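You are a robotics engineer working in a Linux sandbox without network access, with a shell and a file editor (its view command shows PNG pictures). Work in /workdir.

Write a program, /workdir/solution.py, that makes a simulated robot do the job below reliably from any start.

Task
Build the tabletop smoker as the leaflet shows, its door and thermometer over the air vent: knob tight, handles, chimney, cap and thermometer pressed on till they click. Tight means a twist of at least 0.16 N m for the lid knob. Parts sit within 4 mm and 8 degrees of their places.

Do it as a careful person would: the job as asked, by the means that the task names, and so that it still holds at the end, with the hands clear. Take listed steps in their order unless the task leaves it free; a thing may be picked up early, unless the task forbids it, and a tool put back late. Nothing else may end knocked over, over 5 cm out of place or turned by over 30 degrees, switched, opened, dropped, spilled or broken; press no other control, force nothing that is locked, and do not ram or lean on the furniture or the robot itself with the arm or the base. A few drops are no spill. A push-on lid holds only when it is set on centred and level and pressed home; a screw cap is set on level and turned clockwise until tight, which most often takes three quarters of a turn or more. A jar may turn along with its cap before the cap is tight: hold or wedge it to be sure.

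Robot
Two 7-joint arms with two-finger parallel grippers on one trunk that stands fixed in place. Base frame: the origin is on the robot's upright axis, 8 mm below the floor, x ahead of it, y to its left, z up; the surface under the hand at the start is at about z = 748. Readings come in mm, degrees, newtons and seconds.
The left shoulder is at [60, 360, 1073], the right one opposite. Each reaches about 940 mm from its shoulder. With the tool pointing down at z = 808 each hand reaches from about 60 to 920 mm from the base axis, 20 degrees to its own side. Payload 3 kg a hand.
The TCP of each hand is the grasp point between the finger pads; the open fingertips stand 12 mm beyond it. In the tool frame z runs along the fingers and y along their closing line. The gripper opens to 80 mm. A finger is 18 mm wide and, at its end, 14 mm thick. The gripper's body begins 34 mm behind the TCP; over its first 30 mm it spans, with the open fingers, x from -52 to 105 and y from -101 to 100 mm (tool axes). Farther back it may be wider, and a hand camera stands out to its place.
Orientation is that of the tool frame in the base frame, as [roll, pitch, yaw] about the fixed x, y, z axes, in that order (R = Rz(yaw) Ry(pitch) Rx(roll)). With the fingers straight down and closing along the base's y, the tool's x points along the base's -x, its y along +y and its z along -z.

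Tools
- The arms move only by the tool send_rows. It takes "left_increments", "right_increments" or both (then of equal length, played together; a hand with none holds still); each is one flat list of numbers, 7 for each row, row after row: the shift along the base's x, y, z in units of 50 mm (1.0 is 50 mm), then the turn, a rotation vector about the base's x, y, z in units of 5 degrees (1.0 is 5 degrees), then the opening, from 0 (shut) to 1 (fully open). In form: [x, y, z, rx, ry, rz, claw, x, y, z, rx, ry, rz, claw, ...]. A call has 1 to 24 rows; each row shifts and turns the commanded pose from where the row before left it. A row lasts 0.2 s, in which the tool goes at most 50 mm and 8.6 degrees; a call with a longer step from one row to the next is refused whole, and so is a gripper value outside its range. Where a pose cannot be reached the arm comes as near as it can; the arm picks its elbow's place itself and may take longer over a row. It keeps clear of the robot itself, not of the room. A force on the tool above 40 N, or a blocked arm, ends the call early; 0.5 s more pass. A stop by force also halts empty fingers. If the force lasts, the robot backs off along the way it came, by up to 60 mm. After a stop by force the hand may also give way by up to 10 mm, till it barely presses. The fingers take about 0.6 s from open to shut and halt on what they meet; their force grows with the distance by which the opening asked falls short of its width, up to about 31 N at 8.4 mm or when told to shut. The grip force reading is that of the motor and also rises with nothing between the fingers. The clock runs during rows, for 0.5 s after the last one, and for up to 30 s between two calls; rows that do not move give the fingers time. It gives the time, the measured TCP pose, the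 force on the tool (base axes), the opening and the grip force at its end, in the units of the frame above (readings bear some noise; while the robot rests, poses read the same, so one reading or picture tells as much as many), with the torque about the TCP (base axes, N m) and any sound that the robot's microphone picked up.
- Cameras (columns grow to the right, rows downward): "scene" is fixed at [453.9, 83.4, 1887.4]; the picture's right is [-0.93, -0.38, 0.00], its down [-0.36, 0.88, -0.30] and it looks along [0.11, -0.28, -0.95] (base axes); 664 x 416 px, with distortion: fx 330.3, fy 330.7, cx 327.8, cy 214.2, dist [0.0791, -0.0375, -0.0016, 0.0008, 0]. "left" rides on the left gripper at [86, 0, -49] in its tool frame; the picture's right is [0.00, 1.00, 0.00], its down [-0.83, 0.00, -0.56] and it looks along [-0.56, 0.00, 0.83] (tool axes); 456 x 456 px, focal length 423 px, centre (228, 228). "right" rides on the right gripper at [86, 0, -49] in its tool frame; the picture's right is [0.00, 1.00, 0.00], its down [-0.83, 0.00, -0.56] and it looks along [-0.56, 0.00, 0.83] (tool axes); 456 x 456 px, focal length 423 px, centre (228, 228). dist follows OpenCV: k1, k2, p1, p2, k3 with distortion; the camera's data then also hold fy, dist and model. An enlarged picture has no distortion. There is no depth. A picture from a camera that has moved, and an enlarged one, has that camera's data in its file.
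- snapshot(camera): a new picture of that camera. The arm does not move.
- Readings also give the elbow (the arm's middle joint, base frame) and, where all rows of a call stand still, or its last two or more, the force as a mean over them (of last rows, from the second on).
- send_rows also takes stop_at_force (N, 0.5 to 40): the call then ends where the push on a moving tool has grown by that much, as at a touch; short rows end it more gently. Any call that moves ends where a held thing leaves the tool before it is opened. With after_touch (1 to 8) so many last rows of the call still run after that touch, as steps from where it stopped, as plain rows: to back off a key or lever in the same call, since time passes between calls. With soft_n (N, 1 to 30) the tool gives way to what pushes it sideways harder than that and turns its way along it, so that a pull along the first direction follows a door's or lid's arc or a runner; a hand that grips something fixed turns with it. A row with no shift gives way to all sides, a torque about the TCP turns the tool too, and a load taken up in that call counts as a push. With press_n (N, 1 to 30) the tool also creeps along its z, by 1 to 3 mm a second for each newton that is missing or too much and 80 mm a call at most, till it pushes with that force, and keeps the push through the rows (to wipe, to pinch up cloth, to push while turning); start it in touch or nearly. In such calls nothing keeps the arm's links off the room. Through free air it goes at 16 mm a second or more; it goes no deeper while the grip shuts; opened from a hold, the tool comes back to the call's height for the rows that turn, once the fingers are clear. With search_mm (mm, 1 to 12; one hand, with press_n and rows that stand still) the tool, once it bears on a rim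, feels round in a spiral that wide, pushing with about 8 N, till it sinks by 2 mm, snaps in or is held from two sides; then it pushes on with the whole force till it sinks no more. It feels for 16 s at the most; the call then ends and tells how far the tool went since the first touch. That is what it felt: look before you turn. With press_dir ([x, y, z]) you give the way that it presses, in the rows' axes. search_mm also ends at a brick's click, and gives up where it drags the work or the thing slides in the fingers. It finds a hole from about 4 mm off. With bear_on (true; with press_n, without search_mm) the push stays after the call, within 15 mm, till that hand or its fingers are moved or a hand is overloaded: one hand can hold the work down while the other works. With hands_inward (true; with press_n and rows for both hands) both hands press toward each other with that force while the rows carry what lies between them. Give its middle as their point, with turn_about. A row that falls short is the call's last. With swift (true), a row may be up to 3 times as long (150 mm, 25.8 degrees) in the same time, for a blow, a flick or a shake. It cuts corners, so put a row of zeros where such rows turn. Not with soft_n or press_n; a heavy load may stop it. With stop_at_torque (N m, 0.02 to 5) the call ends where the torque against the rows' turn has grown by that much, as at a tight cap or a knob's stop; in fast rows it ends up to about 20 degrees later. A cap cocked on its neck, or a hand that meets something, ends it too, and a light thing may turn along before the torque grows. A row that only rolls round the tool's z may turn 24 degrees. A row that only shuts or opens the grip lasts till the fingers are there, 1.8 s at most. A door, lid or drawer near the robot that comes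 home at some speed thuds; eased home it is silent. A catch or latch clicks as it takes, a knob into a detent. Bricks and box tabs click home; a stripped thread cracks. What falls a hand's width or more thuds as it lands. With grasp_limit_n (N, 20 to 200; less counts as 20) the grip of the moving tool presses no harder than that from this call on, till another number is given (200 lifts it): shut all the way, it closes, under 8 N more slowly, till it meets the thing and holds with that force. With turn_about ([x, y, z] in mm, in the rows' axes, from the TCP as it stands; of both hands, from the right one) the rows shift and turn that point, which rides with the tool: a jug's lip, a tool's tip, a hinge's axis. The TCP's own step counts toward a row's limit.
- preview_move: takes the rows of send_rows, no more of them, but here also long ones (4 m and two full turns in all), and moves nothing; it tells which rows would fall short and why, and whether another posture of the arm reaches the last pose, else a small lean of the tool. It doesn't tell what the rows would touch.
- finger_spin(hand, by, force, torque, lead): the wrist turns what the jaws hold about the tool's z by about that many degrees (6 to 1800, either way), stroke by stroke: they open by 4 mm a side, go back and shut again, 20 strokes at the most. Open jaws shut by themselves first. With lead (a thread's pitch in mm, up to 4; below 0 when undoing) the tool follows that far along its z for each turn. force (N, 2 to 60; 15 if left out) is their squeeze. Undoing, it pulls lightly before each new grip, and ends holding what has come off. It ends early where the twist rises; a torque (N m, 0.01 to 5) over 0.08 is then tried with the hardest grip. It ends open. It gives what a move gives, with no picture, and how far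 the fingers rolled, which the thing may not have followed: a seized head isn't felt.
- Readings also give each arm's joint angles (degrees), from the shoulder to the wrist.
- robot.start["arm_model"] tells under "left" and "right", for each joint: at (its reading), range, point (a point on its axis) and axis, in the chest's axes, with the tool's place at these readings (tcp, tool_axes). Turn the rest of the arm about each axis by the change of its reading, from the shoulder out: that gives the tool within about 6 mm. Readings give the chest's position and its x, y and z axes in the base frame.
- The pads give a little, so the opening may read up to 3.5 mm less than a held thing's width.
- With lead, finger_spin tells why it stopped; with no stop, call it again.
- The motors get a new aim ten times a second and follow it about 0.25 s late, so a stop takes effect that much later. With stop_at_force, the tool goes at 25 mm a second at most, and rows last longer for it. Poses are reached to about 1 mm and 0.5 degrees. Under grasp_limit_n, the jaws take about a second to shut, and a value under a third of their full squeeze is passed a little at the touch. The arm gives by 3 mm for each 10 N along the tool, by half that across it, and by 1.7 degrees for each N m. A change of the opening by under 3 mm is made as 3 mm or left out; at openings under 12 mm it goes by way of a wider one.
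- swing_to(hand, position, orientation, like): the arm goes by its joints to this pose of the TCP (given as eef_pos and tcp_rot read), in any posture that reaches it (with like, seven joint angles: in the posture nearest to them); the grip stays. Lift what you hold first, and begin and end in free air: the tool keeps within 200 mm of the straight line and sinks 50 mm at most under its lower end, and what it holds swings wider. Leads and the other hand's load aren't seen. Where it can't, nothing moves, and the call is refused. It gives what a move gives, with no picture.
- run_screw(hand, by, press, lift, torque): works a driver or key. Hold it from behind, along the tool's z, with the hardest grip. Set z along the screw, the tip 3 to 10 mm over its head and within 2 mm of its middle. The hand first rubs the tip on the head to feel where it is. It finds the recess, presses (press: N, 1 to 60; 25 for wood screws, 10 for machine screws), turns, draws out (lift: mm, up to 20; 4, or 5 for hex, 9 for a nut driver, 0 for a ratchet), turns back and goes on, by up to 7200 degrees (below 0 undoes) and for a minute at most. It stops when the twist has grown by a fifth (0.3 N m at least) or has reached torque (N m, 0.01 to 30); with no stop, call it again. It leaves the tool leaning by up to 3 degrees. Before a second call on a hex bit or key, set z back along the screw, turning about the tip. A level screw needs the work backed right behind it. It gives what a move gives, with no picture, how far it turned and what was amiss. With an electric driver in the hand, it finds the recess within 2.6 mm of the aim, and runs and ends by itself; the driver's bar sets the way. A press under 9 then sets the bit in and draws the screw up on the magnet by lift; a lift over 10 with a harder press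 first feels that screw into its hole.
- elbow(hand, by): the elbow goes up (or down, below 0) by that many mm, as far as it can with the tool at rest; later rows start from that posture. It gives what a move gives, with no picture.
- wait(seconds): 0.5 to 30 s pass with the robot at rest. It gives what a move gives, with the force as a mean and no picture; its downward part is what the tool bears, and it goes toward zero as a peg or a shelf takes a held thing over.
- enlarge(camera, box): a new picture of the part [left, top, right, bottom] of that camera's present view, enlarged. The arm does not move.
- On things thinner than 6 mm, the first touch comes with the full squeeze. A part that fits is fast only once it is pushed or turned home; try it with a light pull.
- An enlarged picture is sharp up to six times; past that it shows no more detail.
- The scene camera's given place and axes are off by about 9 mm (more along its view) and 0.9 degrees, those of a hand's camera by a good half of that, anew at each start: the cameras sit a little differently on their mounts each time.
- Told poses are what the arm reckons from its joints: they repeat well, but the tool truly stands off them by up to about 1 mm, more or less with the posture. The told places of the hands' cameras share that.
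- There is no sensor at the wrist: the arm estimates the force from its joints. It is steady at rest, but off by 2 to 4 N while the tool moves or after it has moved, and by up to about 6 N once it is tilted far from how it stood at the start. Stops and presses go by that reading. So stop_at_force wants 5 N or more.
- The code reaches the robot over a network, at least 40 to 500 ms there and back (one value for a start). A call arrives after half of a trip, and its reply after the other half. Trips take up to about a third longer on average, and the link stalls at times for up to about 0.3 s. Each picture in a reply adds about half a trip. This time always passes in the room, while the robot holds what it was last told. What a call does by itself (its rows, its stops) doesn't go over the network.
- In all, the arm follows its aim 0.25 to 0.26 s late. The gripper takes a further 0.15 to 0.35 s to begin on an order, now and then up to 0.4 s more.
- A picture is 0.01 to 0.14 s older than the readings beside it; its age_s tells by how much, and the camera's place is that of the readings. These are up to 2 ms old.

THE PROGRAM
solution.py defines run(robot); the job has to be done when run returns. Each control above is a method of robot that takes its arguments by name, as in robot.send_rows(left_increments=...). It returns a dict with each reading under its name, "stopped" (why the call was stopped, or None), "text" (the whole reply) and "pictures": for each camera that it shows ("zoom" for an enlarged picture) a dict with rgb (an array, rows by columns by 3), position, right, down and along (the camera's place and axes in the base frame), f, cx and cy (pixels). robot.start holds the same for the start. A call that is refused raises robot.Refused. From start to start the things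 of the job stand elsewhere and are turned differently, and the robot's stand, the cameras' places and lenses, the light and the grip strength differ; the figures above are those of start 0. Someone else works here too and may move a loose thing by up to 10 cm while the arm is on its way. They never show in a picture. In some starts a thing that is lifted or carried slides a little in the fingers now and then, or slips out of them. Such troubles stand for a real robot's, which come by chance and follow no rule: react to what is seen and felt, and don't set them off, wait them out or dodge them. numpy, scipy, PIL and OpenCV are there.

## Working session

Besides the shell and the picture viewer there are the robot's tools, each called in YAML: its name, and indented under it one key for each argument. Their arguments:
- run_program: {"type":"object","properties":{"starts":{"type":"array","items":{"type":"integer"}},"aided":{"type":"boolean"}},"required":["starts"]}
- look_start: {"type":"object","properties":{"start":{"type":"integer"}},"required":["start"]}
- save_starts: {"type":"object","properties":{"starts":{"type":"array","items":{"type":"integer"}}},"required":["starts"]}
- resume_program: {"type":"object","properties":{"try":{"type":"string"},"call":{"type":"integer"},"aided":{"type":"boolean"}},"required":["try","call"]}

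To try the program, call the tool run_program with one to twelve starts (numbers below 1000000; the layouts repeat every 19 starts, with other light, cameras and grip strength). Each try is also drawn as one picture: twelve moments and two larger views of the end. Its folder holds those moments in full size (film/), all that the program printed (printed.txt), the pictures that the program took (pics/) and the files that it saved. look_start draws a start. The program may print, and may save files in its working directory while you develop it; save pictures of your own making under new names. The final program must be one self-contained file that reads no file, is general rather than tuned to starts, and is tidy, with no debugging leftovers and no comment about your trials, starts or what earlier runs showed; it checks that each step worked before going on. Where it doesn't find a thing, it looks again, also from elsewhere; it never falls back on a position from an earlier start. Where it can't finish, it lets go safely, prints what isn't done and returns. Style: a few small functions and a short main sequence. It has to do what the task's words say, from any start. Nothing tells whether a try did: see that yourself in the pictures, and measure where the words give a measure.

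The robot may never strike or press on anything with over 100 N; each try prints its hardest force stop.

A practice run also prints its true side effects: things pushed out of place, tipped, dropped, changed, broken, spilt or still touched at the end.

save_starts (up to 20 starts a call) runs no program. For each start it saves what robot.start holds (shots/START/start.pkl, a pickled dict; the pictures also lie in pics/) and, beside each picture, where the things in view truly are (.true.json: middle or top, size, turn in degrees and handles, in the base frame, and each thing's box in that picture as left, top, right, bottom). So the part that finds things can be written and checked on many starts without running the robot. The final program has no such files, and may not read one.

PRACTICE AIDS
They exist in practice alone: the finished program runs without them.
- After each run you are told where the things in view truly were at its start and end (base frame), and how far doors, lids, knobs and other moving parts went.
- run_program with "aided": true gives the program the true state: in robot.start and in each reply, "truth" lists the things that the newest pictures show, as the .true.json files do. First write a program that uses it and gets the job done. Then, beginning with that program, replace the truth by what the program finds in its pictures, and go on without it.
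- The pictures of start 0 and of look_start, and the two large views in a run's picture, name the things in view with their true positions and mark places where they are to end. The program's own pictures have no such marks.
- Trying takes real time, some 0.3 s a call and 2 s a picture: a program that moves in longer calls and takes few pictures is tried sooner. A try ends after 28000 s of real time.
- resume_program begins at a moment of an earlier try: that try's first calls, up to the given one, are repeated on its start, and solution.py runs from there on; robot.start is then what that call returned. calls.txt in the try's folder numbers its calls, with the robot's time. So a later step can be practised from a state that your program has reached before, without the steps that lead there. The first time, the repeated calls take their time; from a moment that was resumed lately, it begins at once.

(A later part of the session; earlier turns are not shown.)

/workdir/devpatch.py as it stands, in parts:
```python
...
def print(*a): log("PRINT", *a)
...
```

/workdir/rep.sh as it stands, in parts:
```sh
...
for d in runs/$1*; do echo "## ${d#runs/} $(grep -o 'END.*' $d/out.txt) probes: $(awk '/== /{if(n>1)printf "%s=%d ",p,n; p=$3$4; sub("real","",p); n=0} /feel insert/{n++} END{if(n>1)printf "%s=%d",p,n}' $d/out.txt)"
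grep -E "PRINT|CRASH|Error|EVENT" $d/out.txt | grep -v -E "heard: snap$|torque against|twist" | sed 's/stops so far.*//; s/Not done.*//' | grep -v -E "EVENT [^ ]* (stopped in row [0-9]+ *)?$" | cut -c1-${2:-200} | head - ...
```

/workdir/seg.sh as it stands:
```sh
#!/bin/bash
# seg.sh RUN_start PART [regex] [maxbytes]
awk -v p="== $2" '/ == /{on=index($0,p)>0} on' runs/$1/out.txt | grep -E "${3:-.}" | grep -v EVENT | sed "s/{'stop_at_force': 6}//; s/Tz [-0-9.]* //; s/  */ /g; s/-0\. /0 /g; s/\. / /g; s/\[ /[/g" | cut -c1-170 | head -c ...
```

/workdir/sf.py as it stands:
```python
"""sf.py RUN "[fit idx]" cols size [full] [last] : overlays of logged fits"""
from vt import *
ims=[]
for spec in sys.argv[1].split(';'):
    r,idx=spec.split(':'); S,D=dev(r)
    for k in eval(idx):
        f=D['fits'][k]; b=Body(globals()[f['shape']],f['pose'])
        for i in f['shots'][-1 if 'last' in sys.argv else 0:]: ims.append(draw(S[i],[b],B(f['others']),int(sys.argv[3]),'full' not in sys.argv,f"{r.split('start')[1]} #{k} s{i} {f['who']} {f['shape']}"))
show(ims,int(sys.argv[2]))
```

View /workdir/pics/a.png

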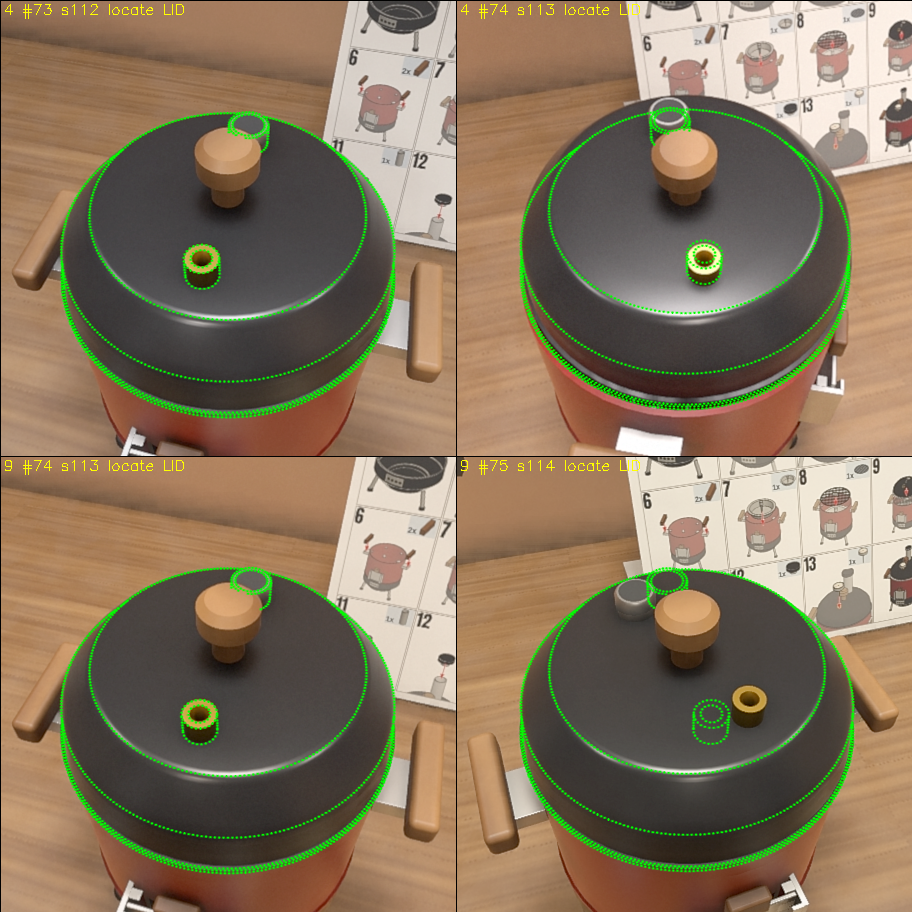

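```bash
cd /workdir && ls runs/024_start4 runs/024_start4/film; sed -n '668,680p' runs/024_start4/calls.txt | cut -c1-150; awk '/ == /{on=index($0,"== knob")>0} on' runs/024_start4/out.txt | awk -F'|' '$1>=1160 && $1<=1470' | grep -v EVENT | grep -v stop_at_torque | sed "s/{'press_n': 20.*True}/P/; s/fit_part\/tighten\///; s/tighten\/turn_knob\///;  s/  */ /g; s/stopped in//; s/(left hand).*//; s/np.float64//" | cut -c1-130 | head -c 6000
```

```text
runs/024_start4:
calls.txt
dev.pkl
film
film.png
out.txt
pics
printed.txt
solution.py

runs/024_start4/film:
00_0s.png
01_71s.png
02_152s.png
03_300s.png
04_485s.png
05_838s.png
06_1039s.png
07_1431s.png
08_1798s.png
09_2475s.png
10_2893s.png
11_3303s.png
668 1300.2 s send_rows
669 1301.2 s send_rows
670 1302.6 s send_rows
671 1304.2 s send_rows
672 1309.6 s send_rows
673 1312.8 s send_rows
674 1313.6 s send_rows
675 1314.3 s send_rows
676 1315.1 s send_rows
677 1316.9 s send_rows
678 1318.3 s send_rows
679 1324.1 s send_rows
680 1329.5 s send_rows
1161|622 . insert/feel/follow r {'stop_at_force': 6} [ 750.4 31. 1033.2] F [-0.3 -0.4 -0.4] Tz 0.16 w 29.0  row 9 
1162|623 . insert/feel/follow r {'stop_at_force': 6} [ 750.2 30.9 1033.2] F [ 0.1 -0.2 -0.6] Tz 0.15 w 29.0  row 3 
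1162|623 feel insert off [ 0.1 -0.4 5.8]
1162|623 insert IN knob [ 0.1 -0.3 3.8 0.3 -0.3 0.3]
1164|624 . let_go/jaws/stay r {} [ 750.2 30.8 1033.1] F [-0.3 -0.5 -1.3] Tz 0.16 w 42.0
1174|629 fit#73 locate LID [112] by [-0.4 0.3 0.7 0. 0. 0.1] at [749.3 31.1 946.5 9.6] score [0.38]
1189|633 . reach/feel/follow l {'stop_at_force': 6} [ 749.8 31.5 1027.8] F [-1.4 0. 0. ] Tz 0.29 w 60.0
1189|633 feel reach off [ 0.1 0.2 -0.2]
1192|635 . grip_knob/jaws/stay l {} [ 749.8 31.2 1028. ] F [-1.1 -0.2 -0.2] Tz 0.29 w 29.4
1193|636 . stay l P [ 749.8 31.2 1027.9] F [-3.1 1.3 19.7] Tz 0.29 w 29.4
1218|642 . stay l {'press_n': 2} [ 749.9 31.2 1024.8] F [2.1 0.4 2.5] Tz 0.24 w 29.4
1220|643 . turn_knob/jaws/stay l {} [ 749.1 31.5 1023.4] F [-0.2 0.7 -1.8] Tz 0.01 w 60.4
1220|643 turn_knob ((280.1124537722872), False)
1233|649 . grip_knob/jaws/stay l {} [ 749.3 30.7 1029.3] F [0.7 0.4 0.7] Tz 0.12 w 28.8
1234|650 . stay l P [ 749.3 30.7 1029.2] F [ 0.9 0.4 19.6] Tz 0.14 w 28.8
1258|656 . stay l {'press_n': 2} [ 749.7 30.8 1028.6] F [-1.3 1.5 2. ] Tz 0.15 w 28.8
1260|657 . turn_knob/jaws/stay l {} [ 749.6 30.8 1027.4] F [-1.2 1.6 -1.9] Tz 0.19 w 60.0
1260|657 turn_knob ((280.3812082587843), False)
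1272|663 . grip_knob/jaws/stay l {} [ 750.6 31.8 1028. ] F [-1.1 0.5 -0.8] Tz 0.25 w 30.0
1274|664 . stay l P [ 750.6 31.8 1027.9] F [-3.9 2.2 19. ] Tz 0.24 w 30.0
1303|670 . stay l {'press_n': 2} [ 750.4 30.7 1024.8] F [-3.1 0.2 1.4] Tz 0.09 w 30.0
1304|671 . turn_knob/jaws/stay l {} [ 750.6 32.1 1022.6] F [-1.2 0.8 -1.3] Tz 0.09 w 60.0
1304|671 turn_knob ((280.30107195998085), False)
1317|677 . grip_knob/jaws/stay l {} [ 750.1 30.7 1027. ] F [ 0. 0.9 -6. ] Tz 0.07 w 29.6
1318|678 . stay l P [ 749.7 30. 1021.3] F [-7.8 3.3 16.7] Tz 0.13 w 29.6
1345|684 . stay l {'press_n': 2} [ 750.3 31.2 1018.5] F [0. 0.6 2.8] Tz -0.15 w 29.4
1351|685 . turn_knob/jaws/stay l {} [ 750.5 31.7 1017.3] F [1.9 1.1 1.7] Tz 0.02 w 46.6
1351|685 turn_knob ((280.5713032681548), False)
1364|691 . grip_knob/jaws/stay l {} [ 749.8 31.5 1030.3] F [1.4 0. 0.4] Tz 0.08 w 29.6
1366|692 . stay l P [ 750.1 31.3 1029.8] F [ 1.8 0.6 20. ] Tz 0.06 w 29.6
1396|698 . stay l {'press_n': 2} [ 750.4 31.4 1023.7] F [2.3 0.3 2.4] Tz 0.22 w 29.4
1398|699 . turn_knob/jaws/stay l {} [ 750.4 31.4 1023.7] F [-0.7 1.6 -0.9] Tz 0.19 w 60.4
1398|699 turn_knob ((280.0477832087063), False)
1411|705 . grip_knob/jaws/stay l {} [ 750.6 30.9 1028. ] F [-0.1 -0.3 -0.4] Tz 0.08 w 30.0
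1412|706 . stay l P [ 750.7 30.8 1027.8] F [-4.1 0.3 18.9] Tz 0.06 w 30.0
1426|709 . stay l {'press_n': 2} [ 751.4 32.2 1025.6] F [-0.5 0. 2.2] Tz 0.23 w 30.0
1427|710 . turn_knob/jaws/stay l {} [ 751.4 32. 1024.7] F [ 0.1 1.1 -0.7] Tz 0.1 w 60.0
1427|710 turn_knob ((109.51685742681485), True)
1435|715 . grip_knob/jaws/stay l {} [ 749.6 31.5 1027.2] F [ 1.3 0.8 -0.7] Tz -0.08 w 30.4
1436|716 . stay l P [ 750.7 31.5 1026.6] F [-0.2 2.3 18.2] Tz 0.02 w 30.0
1443|718 . stay l {'press_n': 2} [ 751.1 31.6 1025.2] F [-1.5 1.1 1.8] Tz 0.08 w 30.0
1444|719 . turn_knob/jaws/stay l {} [ 751. 31.5 1023.3] F [-0.5 0.5 -1.6] Tz 0.3 w 60.0
1444|719 turn_knob ((48.57786908599604), True)
1448|721 . grip_knob/jaws/stay l {} [ 750.2 31.5 1028. ] F [ 1. -0.9 -1.6] Tz 0.11 w 30.4
1450|722 . stay l P [ 750.6 31.4 1027.6] F [-0.7 1. 19.1] Tz 0.04 w 30.0
1453|724 . stay l {'press_n': 2} [ 750.9 31. 1026.4] F [0.6 1.4 2. ] Tz 0.01 w 30.0
1454|725 . turn_knob/jaws/stay l {} [ 750.9 31.1 1025.6] F [ 0.1 0.6 -0.5] Tz 0.24 w 60.0
1454|725 turn_knob ((5.044113493330883), True)
1461|729 fit#74 locate LID [113] by [ 4.1 -0.6 -0. 0. -0. -4.7] at [753.4 30.5 946.5 4.8] score [0.23]
1467|731 . reach/feel/follow l {'stop_at_force': 6} [ 754.3 31.3 1033.9] F [-0.1 1.2 -0.3] Tz -0.08 w 60.0  row 8 
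1468|732 . reach/feel/follow l {'stop_at_force': 6} [ 754.3 31.2 1033.9] F [-0.5 0.9 0.4] Tz 0.12 w 60.0  row 2 
1468|732 feel reach off [0.5 0.5 5.9]
1470|733 PRINT knob: something is in the way of the left hand
```

```bash
cd /workdir && ./seg.sh 024_start7 lid "fit#|feel ins|HOLD|ANCHOR|choose|IN |is_seated|PRINT" 2200; echo; ./seg.sh 024_start1 knob "fit#|turn_knob \(|PRINT|IN " 1800; echo;  ./seg.sh 024_start1 chimney "fit#|feel ins|choose|IN |PRINT" 4500
```

```text
1918|932 is_seated False [23.8 -230.5 -211.5 -0.1 -0.1 12 ]
1918|932 choose_grasp right grip 4 tilt 0 lean 0/0 direct True j3 23.3
1924|935 fit#59 locate BARREL [216] by [0.1 0.3 0.1 0 0 0 ] at [745 -77.3 837.8 10.7] score [0.34]
1931|938 fit#60 locate LID [217] by [1.3 -0.1 0.3 0 0 -1.1] at [812.3 -299.7 750.2 21.6] score [0.37]
1942|945 fit#61 locate LID [217, 218] by [-0.8 -0.4 0.6 -0.1 0.1 0.9] at [811.5 -300.1 750.8 22.5] score [0.38, 0.33]
1973|967 fit#62 host BARREL [216, 219, 221] by [-0.1 -0.2 0 0 0 0 ] at [744.9 -77.5 837.8 10.6] score [0.36, 0.0, 0.25]
1973|967 fit#63 held LID [219, 220] by [-0.6 1 -0.7 1 0.4 -0.7] at [744.2 -76.5 980.8 9.8] score [0.2, 0.28]
1973|967 ANCHOR [1.2 1.3 0.3] angle -119
1973|967 line_up HOLD lid [-0.4 1.1 -0.7 1 0.2 -0.7]
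1982|974 feel insert off [-0.1 0.2 2.2]
1982|974 insert IN lid [-0.6 0.4 0.2 0.2 0.4 -0.3]
1994|980 fit#64 locate LID [222] by [-1.2 -0.2 1.2 0 0.1 -4.3] at [743.7 -77.7 963.1 6.3] score [0.41]
1996|982 fit#65 locate BARREL [223] by [0.3 -0.2 0 0.1 0 0.2] at [745.2 -77.7 837.8 10.8] score [0.37]
1996|982 fit#66 locate LID [222] by [-0.6 0.2 0.4 -0.1 0.3 -0.1] at [743.4 -77.9 963.4 6.4] score [0.41]
1996|982 is_seated False [-1.8 0.3 1.7 -0.1 0.4 -4.4]
1996|982 PRINT lid: the lid does not sit right
2113|1047 PRINT lid: the lid is nowhere to be seen
2218|1099 PRINT lid: the lid is nowhere to be seen
2326|1153 PRINT lid: the lid is nowhere to be seen
2431|1205 PRINT lid: the lid is nowhere to be seen
2539|1257 PRINT lid: the lid is nowhere to be seen
2643|1309 PRINT lid: the lid is nowhere to be seen
2643|1309 PRINT SKIP the lid could not be fitted
2643|1309 PRINT Stopped: the lid could not be fitted Not done: lid, knob, chimney, cap, thermometer.

1409|712 fit#72 locate LID [130] by [-0.5 -0.1 0.6 0 0.1 0.1] at [720.6 56.9 960.4 10.5] score [0.4]
1416|715 fit#73 locate KNOB [131] by [-0.1 -0.2 0 0 0 -0.7] at [831 -424.3 747 -0.7] score [0.38]
1428|722 fit#74 locate KNOB [131, 132] by [0.2 0.5 -0.5 0.1 -0.2 0.8] at [831.2 -423.8 746.6 0.1] score [0.38, 0.38]
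1462|744 fit#75 host LID [130, 133, 135] by [1.1 -0.3 -0.9 -0.1 0 0 ] at [721.7 56.6 959.5 10.5] score [0.38, 0.34, 0.28]
1462|744 fit#76 held KNOB [133, 134] by [-0.5 -0.5 0.6 0.1 0.1 0 ] at [721 56 1042.9 25.4] score [0.24, 0.39]
1472|751 insert IN knob [0.1 0.2 3.6 0 -0.2 -0.2]
1484|757 fit#77 locate LID [136] by [-0.5 0.8 0.9 0 0 0.2] at [721.2 57.4 960.4 10.7] score [0.38]
1533|772 turn_knob (np.float64(280.3439720849244), False)
1574|785 turn_knob (np.float64(280.11670469067997), False)
1615|798 turn_knob (np.float64(279.7215165445556), False)
1656|812 turn_knob (np.float64(279.94626301173315), False)
1696|824 turn_knob (np.float64(280.19054574525023), False)
1720|834 turn_knob (np.float64(47.15235845855938), True)
1732|843 turn_knob (np.float64(1.8002956537882255), True)
1738|847 fit#78 locate LID [137] by [-1.2 0.6 0.3 0 0.1 1.3] at [719.9 58 960.7 12 ] score [0.41]

1738|847 choose_grasp left grip 0 tilt 6 lean 6/6 direct True j3 11.7
1743|850 fit#79 locate LID [138] by [-0.3 0.3 0 0 0.1 0.1] at [719.6 58.2 960.7 12.1] score [0.4]
1752|854 fit#80 locate CHIMNEY [139] by [-0.5 1.2 0.2 0 0 0.1] at [550.8 -66.4 757.2 10.7] score [0.35]
1761|858 fit#81 locate CHIMNEY [139, 140] by [0.2 0.1 0.5 0 0 0 ] at [551 -66.3 757.7 10.7] score [0.35, 0.36]
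1773|867 PRINT inject
1798|877 PRINT chimney: practice drop
1918|942 PRINT chimney: no hand can bring the chimney to its seat
2079|1008 PRINT chimney: no hand can bring the chimney to its seat
2238|1075 PRINT chimney: no hand can bring the chimney to its seat
2395|1142 choose_grasp left grip 0 tilt 48 lean 41/48 direct True j3 28.4
2421|1146 fit#82 locate LID [221] by [-0.1 0.3 -0.2 0 0.1 -0.1] at [719.5 58.5 960.5 12 ] score [0.4]
2427|1149 fit#83 locate CHIMNEY [222] by [-0.6 -0.3 -0.3 0 0 0.5] at [530.7 385.3 762.7 -179.6] score [0.32]
2441|1156 fit#84 locate CHIMNEY [222, 223] by [1.1 0.6 -1.9 -0.9 0 -0.5] at [531.9 385.9 760.8 179.9] score [0.34, 0.24]
2478|1179 fit#85 host LID [221, 224, 226] by [0.2 0.1 -0.4 -0.1 0 1.3] at [719.7 58.7 960.1 13.4] score [0.4, 0.24, 0.14]
2478|1179 fit#86 held CHIMNEY [224, 225] by [-0.8 1 0.4 0.2 0 0 ] at [763.4 69.3 1042.3 26.8] score [0.25, 0.29]
2488|1187 feel insert off [0.1 0.5 1.4]
2488|1187 insert IN chimney [0.3 0.3 -0.6 -0.1 -0.1 -0.2]
2629|1245 PRINT chimney: the chimney did not click
2865|1355 PRINT chimney: the chimney did not click
3123|1471 PRINT chimney: the chimney did not click
3123|1471 PRINT SKIP the chimney could not be fitted
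```

```bash
cd /workdir && ./seg.sh 024_start12 knob "fit#.*KNOB|choose|PRINT" 2500; echo; ./seg.sh 024_start6 cap "fit#.*CAP|choose|PRINT|left the" 2600; echo;  ./seg.sh 024_start1 cap "fit#|feel ins|choose|IN |PRINT" 2000
```

```text
1515|779 choose_grasp right grip 0 tilt 6 lean 6/6 direct True j3 29.5
1529|785 fit#76 locate KNOB [154] by [-0.4 -0.7 -0.1 0 0 0 ] at [829.7 -457.8 735.5 0 ] score [0.36]
1537|789 fit#77 locate KNOB [154, 155] by [0 0 -0.5 -0.4 0.1 0 ] at [829.7 -457.8 735 0 ] score [0.38, 0.35]
1549|798 PRINT inject
1580|809 PRINT knob: practice drop
1704|874 choose_grasp left grip 0 tilt 0 lean 16/0 direct True j3 22.4
1751|882 fit#79 locate KNOB [177] by [2.4 6.1 0 0 0 -7.4] at [393.2 554 737 -7.2] score [0.21]
1762|887 fit#80 locate KNOB [177, 178] by [0 0 0 0 0 -0.] at [393.2 554 737 -7.2] score [0.21, 0.02]
1766|889 PRINT knob: the knob is not where it was expected
1882|953 choose_grasp left grip 0 tilt 0 lean 16/0 direct True j3 0.5
1938|963 fit#82 locate KNOB [200] by [0 0 0 0 0 0.] at [382.6 537.7 736.9 3.3] score [0.02]
1940|964 PRINT knob: the knob is not where it was expected
2057|1028 choose_grasp left grip 0 tilt 0 lean 15/0 direct True j3 0.3
2114|1038 fit#84 locate KNOB [222] by [-7.2 4.7 0 0.2 -0.1 28.7] at [382.5 548.4 736.8 28.5] score [0.18]
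2125|1043 fit#85 locate KNOB [222, 223] by [0 0 0 0 0 0.] at [382.5 548.4 736.8 28.5] score [0.18, -0.01]
2128|1045 PRINT knob: the knob is not where it was expected
2245|1109 choose_grasp left grip 0 tilt 0 lean 15/0 direct True j3 0.5
2302|1119 fit#87 locate KNOB [245] by [0 0 0 0 0 -0.] at [384.5 535 736.8 1.6] score [0.02]
2304|1120 PRINT knob: the knob is not where it was expected
2420|1184 choose_grasp left grip 0 tilt 12 lean 3/12 direct True j3 0.2
2477|1194 fit#89 locate KNOB [267] by [0 0 0 0 0 0.] at [384.6 533.4 736.8 1.3] score [0.03]
2479|1195 PRINT knob: the knob is not where it was expected
2595|1259 choose_grasp left grip 0 tilt 0 lean 15/0 direct True j3 0.6
2652|1269 fit#91 locate KNOB [289] by [0.3 6.9 0 0.1 0 -18.6] at [386.6 546.9 736.7 -20 ] score [0.2]
2664|1276 fit#92 locate KNOB [289, 290] by [-0.8 -4 0.2 1.3 0.7 4.5] at [385.8 542.9 736.9 -15.4] score [-0.01, 0.03]
2672|1283 PRINT knob: something is in the way of the left hand
2672|1283 PRINT SKIP the knob could not be fitted

1707|875 choose_grasp right grip 0 tilt 12 lean 12/12 direct True j3 12.0
1720|881 fit#85 locate CAP [145] by [-0.2 0.2 -0.2 0 0 0.1] at [612.9 -220.5 753.4 23.7] score [0.39]
1730|885 fit#86 locate CAP [145, 146] by [0.1 -0.2 0.2 -0.1 -0.1 0 ] at [613 -220.7 753.6 23.7] score [0.39, 0.38]
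1740|892  travel/move/follow r {} [612.5 -220.8 922.9] F [-0.4 -0.1 0.3] w 21.0 heard: thud stopped in row 7 (right hand): the held thing left the tool
1744|894 PRINT cap: the right hand was stopped: stopped in row 7 (right hand): the held thing left the tool; the commanded pose is now the measured one
1857|957 choose_grasp left grip 0 tilt 18 lean 17/18 direct True j3 32.1
1905|965 fit#88 locate CAP [168] by [-0.7 1 0.1 0 0 -14.3] at [444.7 505.6 747 -14.2] score [0.19]
1917|971 fit#89 locate CAP [168, 169] by [0 0 0 0 0 -0.] at [444.7 505.6 747 -14.2] score [0.19, -0.01]
1920|973 PRINT cap: the cap is not where it was expected
2040|1037 choose_grasp left grip 0 tilt -18 lean 4/18 direct True j3 0.5
2096|1047 fit#91 locate CAP [191] by [2.4 1.5 -0.1 0 0 14.1] at [452.1 504.9 749 13.6] score [0.15]
2109|1054 fit#92 locate CAP [191, 192] by [1.3 -2.3 0.1 -7.3 -2.2 10.8] at [453.5 502.6 749 24.8] score [0.12, 0.15]
2118|1061 PRINT cap: something is in the way of the left hand
2235|1125 choose_grasp left grip 0 tilt -18 lean 3/18 direct True j3 0.3
2290|1135 fit#94 locate CAP [214] by [2.6 2.4 -0.4 0 -0.1 23.5] at [455.2 506.8 749.1 47.2] score [0.19]
2300|1139 fit#95 locate CAP [214, 215] by [0 0 0 0 0 -0.] at [455.2 506.8 749.1 47.2] score [0.19, 0.09]
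2304|1141 PRINT cap: the cap is not where it was expected
2422|1205 choose_grasp left grip 0 tilt -18 lean 6/18 direct True j3 0.2
2477|1215 fit#97 locate CAP [237] by [1.7 1.5 -0.2 0 -0.1 12 ] at [454 506.3 748.7 57.3] score [0.18]
2487|1219 fit#98 locate CAP [237, 238] by [0 0 0 0 0 -0.] at [454 506.3 748.7 57.3] score [0.18, 0.07]
2491|1221 PRINT cap: the cap is not where it was expected
2609|1285 choose_grasp left grip 0 tilt -18 lean 7/18 direct True j3 0.5
2665|1295 fit#100 locate CAP [260] by [2 0.7 -0.1 0 0 20.1] at [452 505 748.4 20.3] score [0.19]
2678|1302 fit#101 locate CAP [260, 261] by [0 0 0 0 0 0.] at [452 505 748.4 20.3] score [0.19, 0.05]
2682|1304 PRINT cap: the cap is not where it was expected
2800|1368 choose_grasp left grip 0 tilt -24 lean 20/24 direct True j3 0.2
2856|1378 fit#103 locate CAP [283] by [1.5 7.2 0 0 0 -9 ] at [452.7 511.6 749.2 11.2] score [0.16]
2869|1385 fit#104 locate CAP [283, 284] by [0 0 0 0 0 0.] at [452.7 511.6 749.2 11.2] score [0.16, 0.05]
2872|1387 PRINT cap: the cap is not 
3214|1522 choose_grasp left grip 0 tilt 36 lean 36/54 direct False j3 0.4
3264|1529 fit#87 locate CAP [283] by [-0.6 1.5 -0.4 0 0 -0.3] at [561 -122.6 756.4 10.3] score [0.4]
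3278|1536 fit#88 locate CAP [283, 284] by [0.2 0.5 1 0.2 -0.5 0 ] at [561.2 -122.1 757.4 10.3] score [0.4, 0.35]
3313|1551 PRINT cap: the cap had to be set down for another grasp
3433|1616 choose_grasp right grip 1 tilt -90 lean 0/5 direct True j3 28.5
3472|1620 fit#89 locate CHIMNEY [305] by [0 0 0 0 0 -0.] at [902.7 -373.2 765.6 -106.5] score [-0.0]
3472|1620 PRINT cap: the chimney is not where it was expected
3594|1684 choose_grasp left grip 0 tilt 48 lean 42/50 direct True j3 35.6
3626|1688 fit#90 locate CHIMNEY [326] by [0.8 0.7 0 0 0 -0.4] at [537.4 -13.3 748.7 -0.4] score [0.2]
3635|1692 fit#91 locate CAP [327] by [0.3 0.5 -0.1 0 0 0.4] at [534.9 199.8 766.4 -44.5] score [0.34]
3649|1699 fit#92 locate CAP [327, 328] by [0.4 0 1.2 -0.3 0.5 -0.3] at [535.3 199.8 767.6 -45 ] score [0.33, 0.35]
3689|1723 fit#93 host CHIMNEY [326, 329, 331] by [-0.6 -0.2 0.2 0 0 -7.3] at [536.8 -13.4 748.9 -7.8] score [0.24, 0.21, 0.09]
3689|1723 fit#94 held CAP [329, 330] by [0 -0.1 0.1 0.1 -0.7 0 ] at [536.6 -11.1 820.3 89.5] score [0.36, 0.37]
3697|1730 feel insert off [0.1 -0.5 12.8]
3705|1740 fit#95 host CHIMNEY [326, 332, 334] by [0 -0.1 0.2 0 0 0.4] at [536.8 -13.5 749.1 -7.4] score [0.24, 0.25, 0.08]
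3705|1740 fit#96 held CAP [332, 333] by [0.3 -0.3 -0.4 0.2 1.1 0 ] at [536.4 -11 820.6 82.3] score [0.35, 0.37]
3714|1749 feel insert off [0.6 0.5 12.3]
3721|1755 feel insert off [0.5 0.5 12 ]
3726|1759 feel insert off [0.4 -0.2 11.8]
3732|1765 feel insert off [0.4 0.2 11.8]
3736|1768 feel insert off [0 0 11.8]
3742|1773 feel insert off [0.7 -0.6 11.8]
3750|1783 fit#97 host CHIMNEY [326, 335, 337] by [-1.1 0.2 -0.1 0 0 -11.6] at [535.7 -13.4 749 -19 ] score [0.24, 0.21, 0.18]
3750|1783 fit#98 held CAP [335, 336] by [-0.5 -0.1 0 0 -0.2 0 ] at [535.4 -10.9 820.7 82.3] score [0.36, 0.36]
3787|1798 PRINT cap:
```

```bash
cd /workdir && export OMP_NUM_THREADS=1 OPENBLAS_NUM_THREADS=1 && python3 sf.py "024_start4:[67];024_start12:[79,91];024_start6:[88];024_start1:[89,90]" 3 300 full 2>&1 | tail -3; python3 - <<'E'
import cv2,numpy as np,glob
a=cv2.imread('/workdir/pics/a.png'); f=sorted(glob.glob('/workdir/runs/024_start12/film/*'))[-1]; b=cv2.imread(f); print(b.shape); b=cv2.resize(b,(a.shape[1],int(b.shape[0]*a.shape[1]/b.shape[1])))
cv2.imwrite('/workdir/pics/a.png',np.vstack([a,b]))
E
```

```text
(400, 640, 3)
```

View /workdir/pics/a.png

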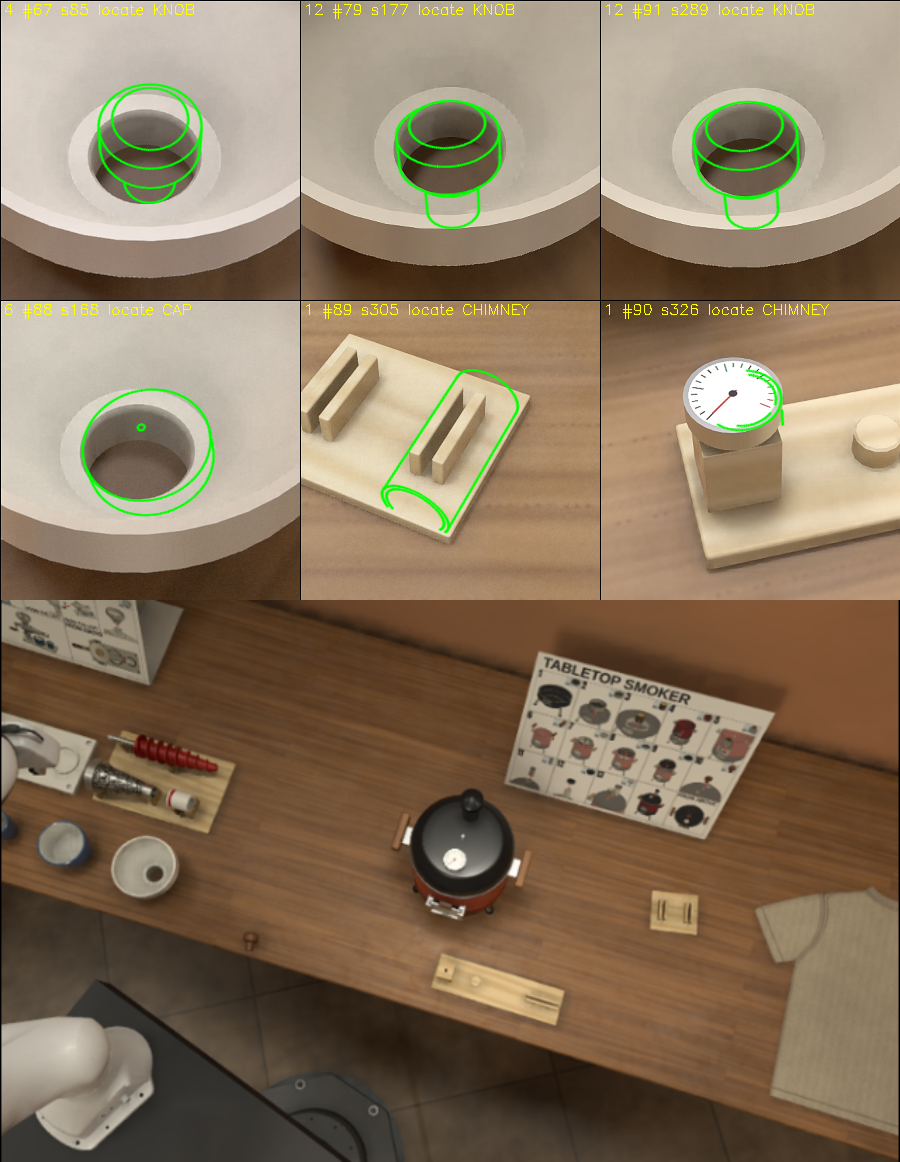

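```bash
cd /workdir && export OMP_NUM_THREADS=1 OPENBLAS_NUM_THREADS=1
cat src/a_geometry.py | sed -n '1,215p' | grep -v '^$' | head -c 11000; cat dd.py | head -30; cat pd.py | head -30
```

```text
"""Builds the tabletop smoker.
Every part is a wire model that is fitted to the edges in the hand cameras' pictures. The same
models give the clearances for grasps and paths. Units are mm, degrees and newtons. A part's frame
has its origin in the middle of its foot, x from its front to its back and z up.
"""
import collections
import contextlib
import copy
import functools
import itertools
from dataclasses import dataclass
from typing import Callable
import cv2
import numpy as np
from numpy.linalg import inv, norm
from scipy.optimize import least_squares
from scipy.spatial.distance import cdist
from scipy.spatial.transform import Rotation
class Trouble(Exception):
    """A step did not work out; 'about' names the thing whose place is in doubt."""
    def __init__(self, text, about=None):
        super().__init__(text)
        self.about = about
# ---------------------------------------------------------------- frames and solids
def frame(x=0, y=0, z=0, roll=0, pitch=0, yaw=0):
    pose = np.eye(4)
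    pose[:3, :3] = Rotation.from_euler("xyz", [roll, pitch, yaw], degrees=True).as_matrix()
    pose[:3, 3] = x, y, z
    return pose
def apply(pose, points):
    return points @ pose[:3, :3].T + pose[:3, 3]
def about(centre, motion):
    """A motion that is given in another frame, in the base frame."""
    return centre @ motion @ inv(centre)
def turn_of(pose):
    return Rotation.from_matrix(pose[:3, :3]).as_rotvec(degrees=True)
def yaw_of(pose):
    return np.degrees(np.arctan2(pose[1, 0] - pose[0, 1], pose[0, 0] + pose[1, 1]))
def levelled(pose):
    """The pose, if it lies, rolled about its z till its x is level."""
    return pose @ frame(yaw=np.degrees(np.arctan2(-pose[2, 0], pose[2, 1])) * (abs(pose[2, 2]) < 0.9))
def wrap(angle, period=360):
    return (angle + period / 2) % period - period / 2
def line(start, end, spacing):
    """Rows of a point and the direction of the edge there."""
    span = np.subtract(end, start)
    count = max(1, round(norm(span) / spacing))
    points = start + np.outer((np.arange(count) + 0.5) / count, span)
    return np.c_[points, np.tile(span / norm(span), (count, 1))]
def circle(radius, z, spacing):
    angle = np.linspace(0, 2 * np.pi, max(4, round(2 * np.pi * radius / spacing)), endpoint=False)
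    cos, sin = np.cos(angle), np.sin(angle)
    return np.c_[radius * cos, radius * sin, z + 0 * cos, -sin, cos, 0 * cos]
class Box:
    """A block between two bounds on each axis; a single number means as far to either side."""
    def __init__(self, *bounds, at=np.eye(4), drawn=True):
        self.low, self.high = np.transpose([(-b, b) if np.isscalar(b) else b for b in bounds]) * 1.0
        self.at, self.back, self.drawn = at, inv(at), drawn
    def edges(self, spacing, eye=None):
        corners = np.array(list(itertools.product(*zip(self.low, self.high))))
        return np.vstack([line(a, b, spacing) for a, b in itertools.combinations(corners, 2)
                          if (a != b).sum() == 1])
    def distance(self, points):
        beyond = np.maximum(self.low - points, points - self.high)
        return norm(np.maximum(beyond, 0), axis=1) + np.minimum(beyond.max(1), 0)
    def hides(self, points, eye):
        bounds = np.array([self.low + SKIN, self.high - SKIN])[:, None]
        along = (bounds - points) / (eye - points + 1e-9)
        return np.maximum(along.min(0).max(1), 0) < np.minimum(along.max(0).min(1), 1)
class Tube:
    """A cone's frustum between two (radius, z) rims, hollow if its wall is thin."""
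    def __init__(self, low, high, wall=np.inf, at=np.eye(4), drawn=True):
        self.rims, self.wall = np.array([low, high], float), wall
        self.slope = (high[0] - low[0]) / (high[1] - low[1])
        self.at, self.back, self.drawn = at, inv(at), drawn
    def outside(self, points):
        radius = np.interp(points[..., 2], self.rims[:, 1], self.rims[:, 0])
        return np.hypot(points[..., 0], points[..., 1]) - radius
    def edges(self, spacing, eye=None):
        """The rims and, seen from an eye, the two outlines."""
        found = [circle(r - w, z, spacing) for r, z in self.rims for w in (0, self.wall) if r > w]
        if eye is not None:
            cosine = (self.rims[0, 0] + self.slope * (eye[2] - self.rims[0, 1])) / norm(eye[:2])
            for side in (-1, 1) if abs(cosine) < 1 else ():
                angle = np.arctan2(eye[1], eye[0]) + side * np.arccos(cosine)
                ends = [(r * np.cos(angle), r * np.sin(angle), z) for r, z in self.rims]
                found.append(line(*ends, spacing))
        return np.vstack(found)
    def distance(self, points):
        out = self.outside(points)
        across = np.maximum(out, -self.wall - out) / np.hypot(1, self.slope)
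        along = np.maximum(self.rims[0, 1] - points[:, 2], points[:, 2] - self.rims[1, 1])
        return np.hypot(across.clip(0), along.clip(0)) + np.minimum(np.maximum(across, along), 0)
    def hides(self, points, eye):
        ray = eye - points + 1e-9
        ends = (self.rims[:, 1:] + [[SKIN], [-SKIN]] - points[:, 2]) / ray[:, 2]
        first, last = np.sort(ends, axis=0).clip(0, 1)
        speed = (ray[:, :2] ** 2).sum(1)
        nearest = -(points[:, :2] * ray[:, :2]).sum(1) / speed
        miss = norm(points[:, :2] + nearest[:, None] * ray[:, :2], axis=1)
        flare = self.slope * ray[:, 2]
        deepest = nearest + flare * miss / np.sqrt(speed * np.maximum(speed - flare ** 2, 1e-9))
        out = self.outside(points + np.array([first, last, deepest.clip(first, last)])[..., None] * ray)
        return (first < last) & (out.min(0) < -SKIN) & (out.max(0) > SKIN - self.wall)
SKIN = 0.05  # an edge on a solid's surface is not hidden by so thin a layer of it
def lathe(*profile, **options):
    return [Tube(low, high, **options) for low, high in zip(profile, profile[1:]) if high[1] > low[1]]
class Shape:
    """Solids that make up a rigid thing."""
    def __init__(self, *solids):
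        self.solids = solids
        self.wire = np.vstack([apply(s.at, s.edges(4)[:, :3]) for s in solids])
        self.bounds = Box(*zip(self.wire.min(0), self.wire.max(0)))
        self.middle = (self.bounds.low + self.bounds.high) / 2
        self.radius = norm(self.wire - self.middle, axis=1).max()
    @functools.cache
    def drawing(self, marks):
        """The same shape, drawn by the marks that tell its turn or else by its round rest."""
        solids = self.solids_at(np.eye(4))
        for solid in solids:
            solid.drawn &= marks == (isinstance(solid, Box) or norm(solid.at[:2, 2:] * [100, 1]) > 5)
        return Shape(*solids)
    def solids_at(self, pose):
        solids = [copy.copy(solid) for solid in self.solids]
        for solid in solids:
            solid.at, solid.back = pose @ solid.at, inv(pose @ solid.at)
        return solids
@dataclass(eq=False)
class Body:
    """A shape somewhere in the base frame."""
    shape: Shape
    pose: np.ndarray
    @property
    def middle(self):
        return apply(self.pose, self.shape.middle)
    def edges(self, spacing, eye):
        found = []
        for solid in (s for s in self.shape.solids if s.drawn):
            pose = self.pose @ solid.at
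            edges = solid.edges(spacing, apply(inv(pose), eye))
            found.append(np.c_[apply(pose, edges[:, :3]), edges[:, 3:] @ pose[:3, :3].T])
        return np.vstack(found)
    def hides(self, points, eye):
        points, eye = apply(inv(self.pose), points), apply(inv(self.pose), eye)
        hidden = self.shape.bounds.hides(points, eye)
        if hidden.any():
            hidden[hidden] = np.any([s.hides(apply(s.back, points[hidden]), apply(s.back, eye))
                                     for s in self.shape.solids], axis=0)
        return hidden
    def distance(self, other, limit):
        """How near the other body's edges come to this one, if nearer than the limit."""
        points = apply(inv(self.pose) @ other.pose, other.shape.wire)
        points = points[self.shape.bounds.distance(points) < limit]
        if not len(points):
            return limit
        return min(s.distance(apply(s.back, points)).min() for s in self.shape.solids)
def clearance(movers, obstacles, limit):
    for a, b in itertools.product(movers, obstacles):
        if norm(a.middle - b.middle) < a.shape.radius + b.shape.radius + limit:
            limit = min(limit, a.distance(b, limit), b.distance(a, limit))
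    return limit
"""extract the drop dataset"""
from vt import *
import re
E=[]
for d in sorted(glob.glob('runs/023*')):
    r=d.split('/')[1]; S,D=dev(r)
    for idx in re.findall(r'DROPPED (\[.*\])',open(d+'/out.txt').read()):
        idx=eval(idx); P=[D['shots'][i] for i in idx]; name=P[0]['tag'].split(':')[0]
        origin=[f['pose'] for f in D['fits'] if f['part']==name][-1]
        tr={tuple(t['centre']):t for p in P for t in p['truth'] if t['name'] in FULL and t['name'].split()[-1]==name.split()[-1]}
        tr=list(tr.values())
        if name=='left handle': tr=[t for t in tr if norm(np.array(t['centre'][:2])-P[0]['things']['right handle'][1][:2,3])>6] or tr
        if name=='right handle' and E[-1]['true']: tr=[t for t in tr if norm(np.array(t['centre'])-E[-1]['true']['centre'])>6] or tr
        E.append(dict(run=r,name=name,idx=idx,origin=origin,true=tr[-1] if tr else None,table=P[0]['table'],n=len(tr)))
pickle.dump(E,open('drops.pkl','wb'))
for n in dict.fromkeys(e['name'] for e in E):
    print(n,' '.join(f"{e['run'][9:]}:t{e['true'].get('tilt',0)}z{e['true']['centre'][2]-e['table']:.0f}d{norm(np.array(e['true']['centre'][:2])-e['origin'][:2,3]):.0f}{'*'*(e['n']>1)}" if e['true'] else '-' for e in E if e['name']==n))
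from pl import *
def why(b,p,P,seated=False):
    W=ways_to_hold(b,p,P,seated); C=collections.Counter(); T=dict(b.things,table=b.others()[-1]); T[p.name]=Body(p.shape,P)
    L=[(key,w) for key in W for w in W[key]]
    for i in np.random.default_rng(0).permutation(len(L))[:200]:
        (arm,grip,_,_),w=L[i]; g=p.grips.index(grip)
        if w.risk()<np.inf: C[f'OK{arm.name[0]}{g}/{lean(w.tool)//20*20:.0f}']+=1; continue
        H=arm.bodies(w.tool,grip.release if seated else grip.opening)
        bad=[f'{"FHA"[j]}:{n[-6:]}' for j,h in enumerate(H) for n,o in T.items() if clearance([h],[o],3)<(2.5 if j else .8)]
        C[bad[0] if bad else 'way']+=1
    return len(L),dict(C.most_common(9))
for k in eval(sys.argv[1]):
    e=E[k]; P=pickle.load(open(f'/tmp/ff{k}.pkl','rb')); S,D=dev(e['run'])
    b,p=bench_of(D,int(e['run'][9:]),e['name']); b.put(p.name,levelled(P) if p.symmetry==ROUND else P); P=b.things[p.name].pose
    print(k,p.name,b.things[p.name].middle-[0,0,b.table],why(b,p,P))
    if len(sys.argv)>2: print('   seat',why(b,p,b.seat(p),True))
```

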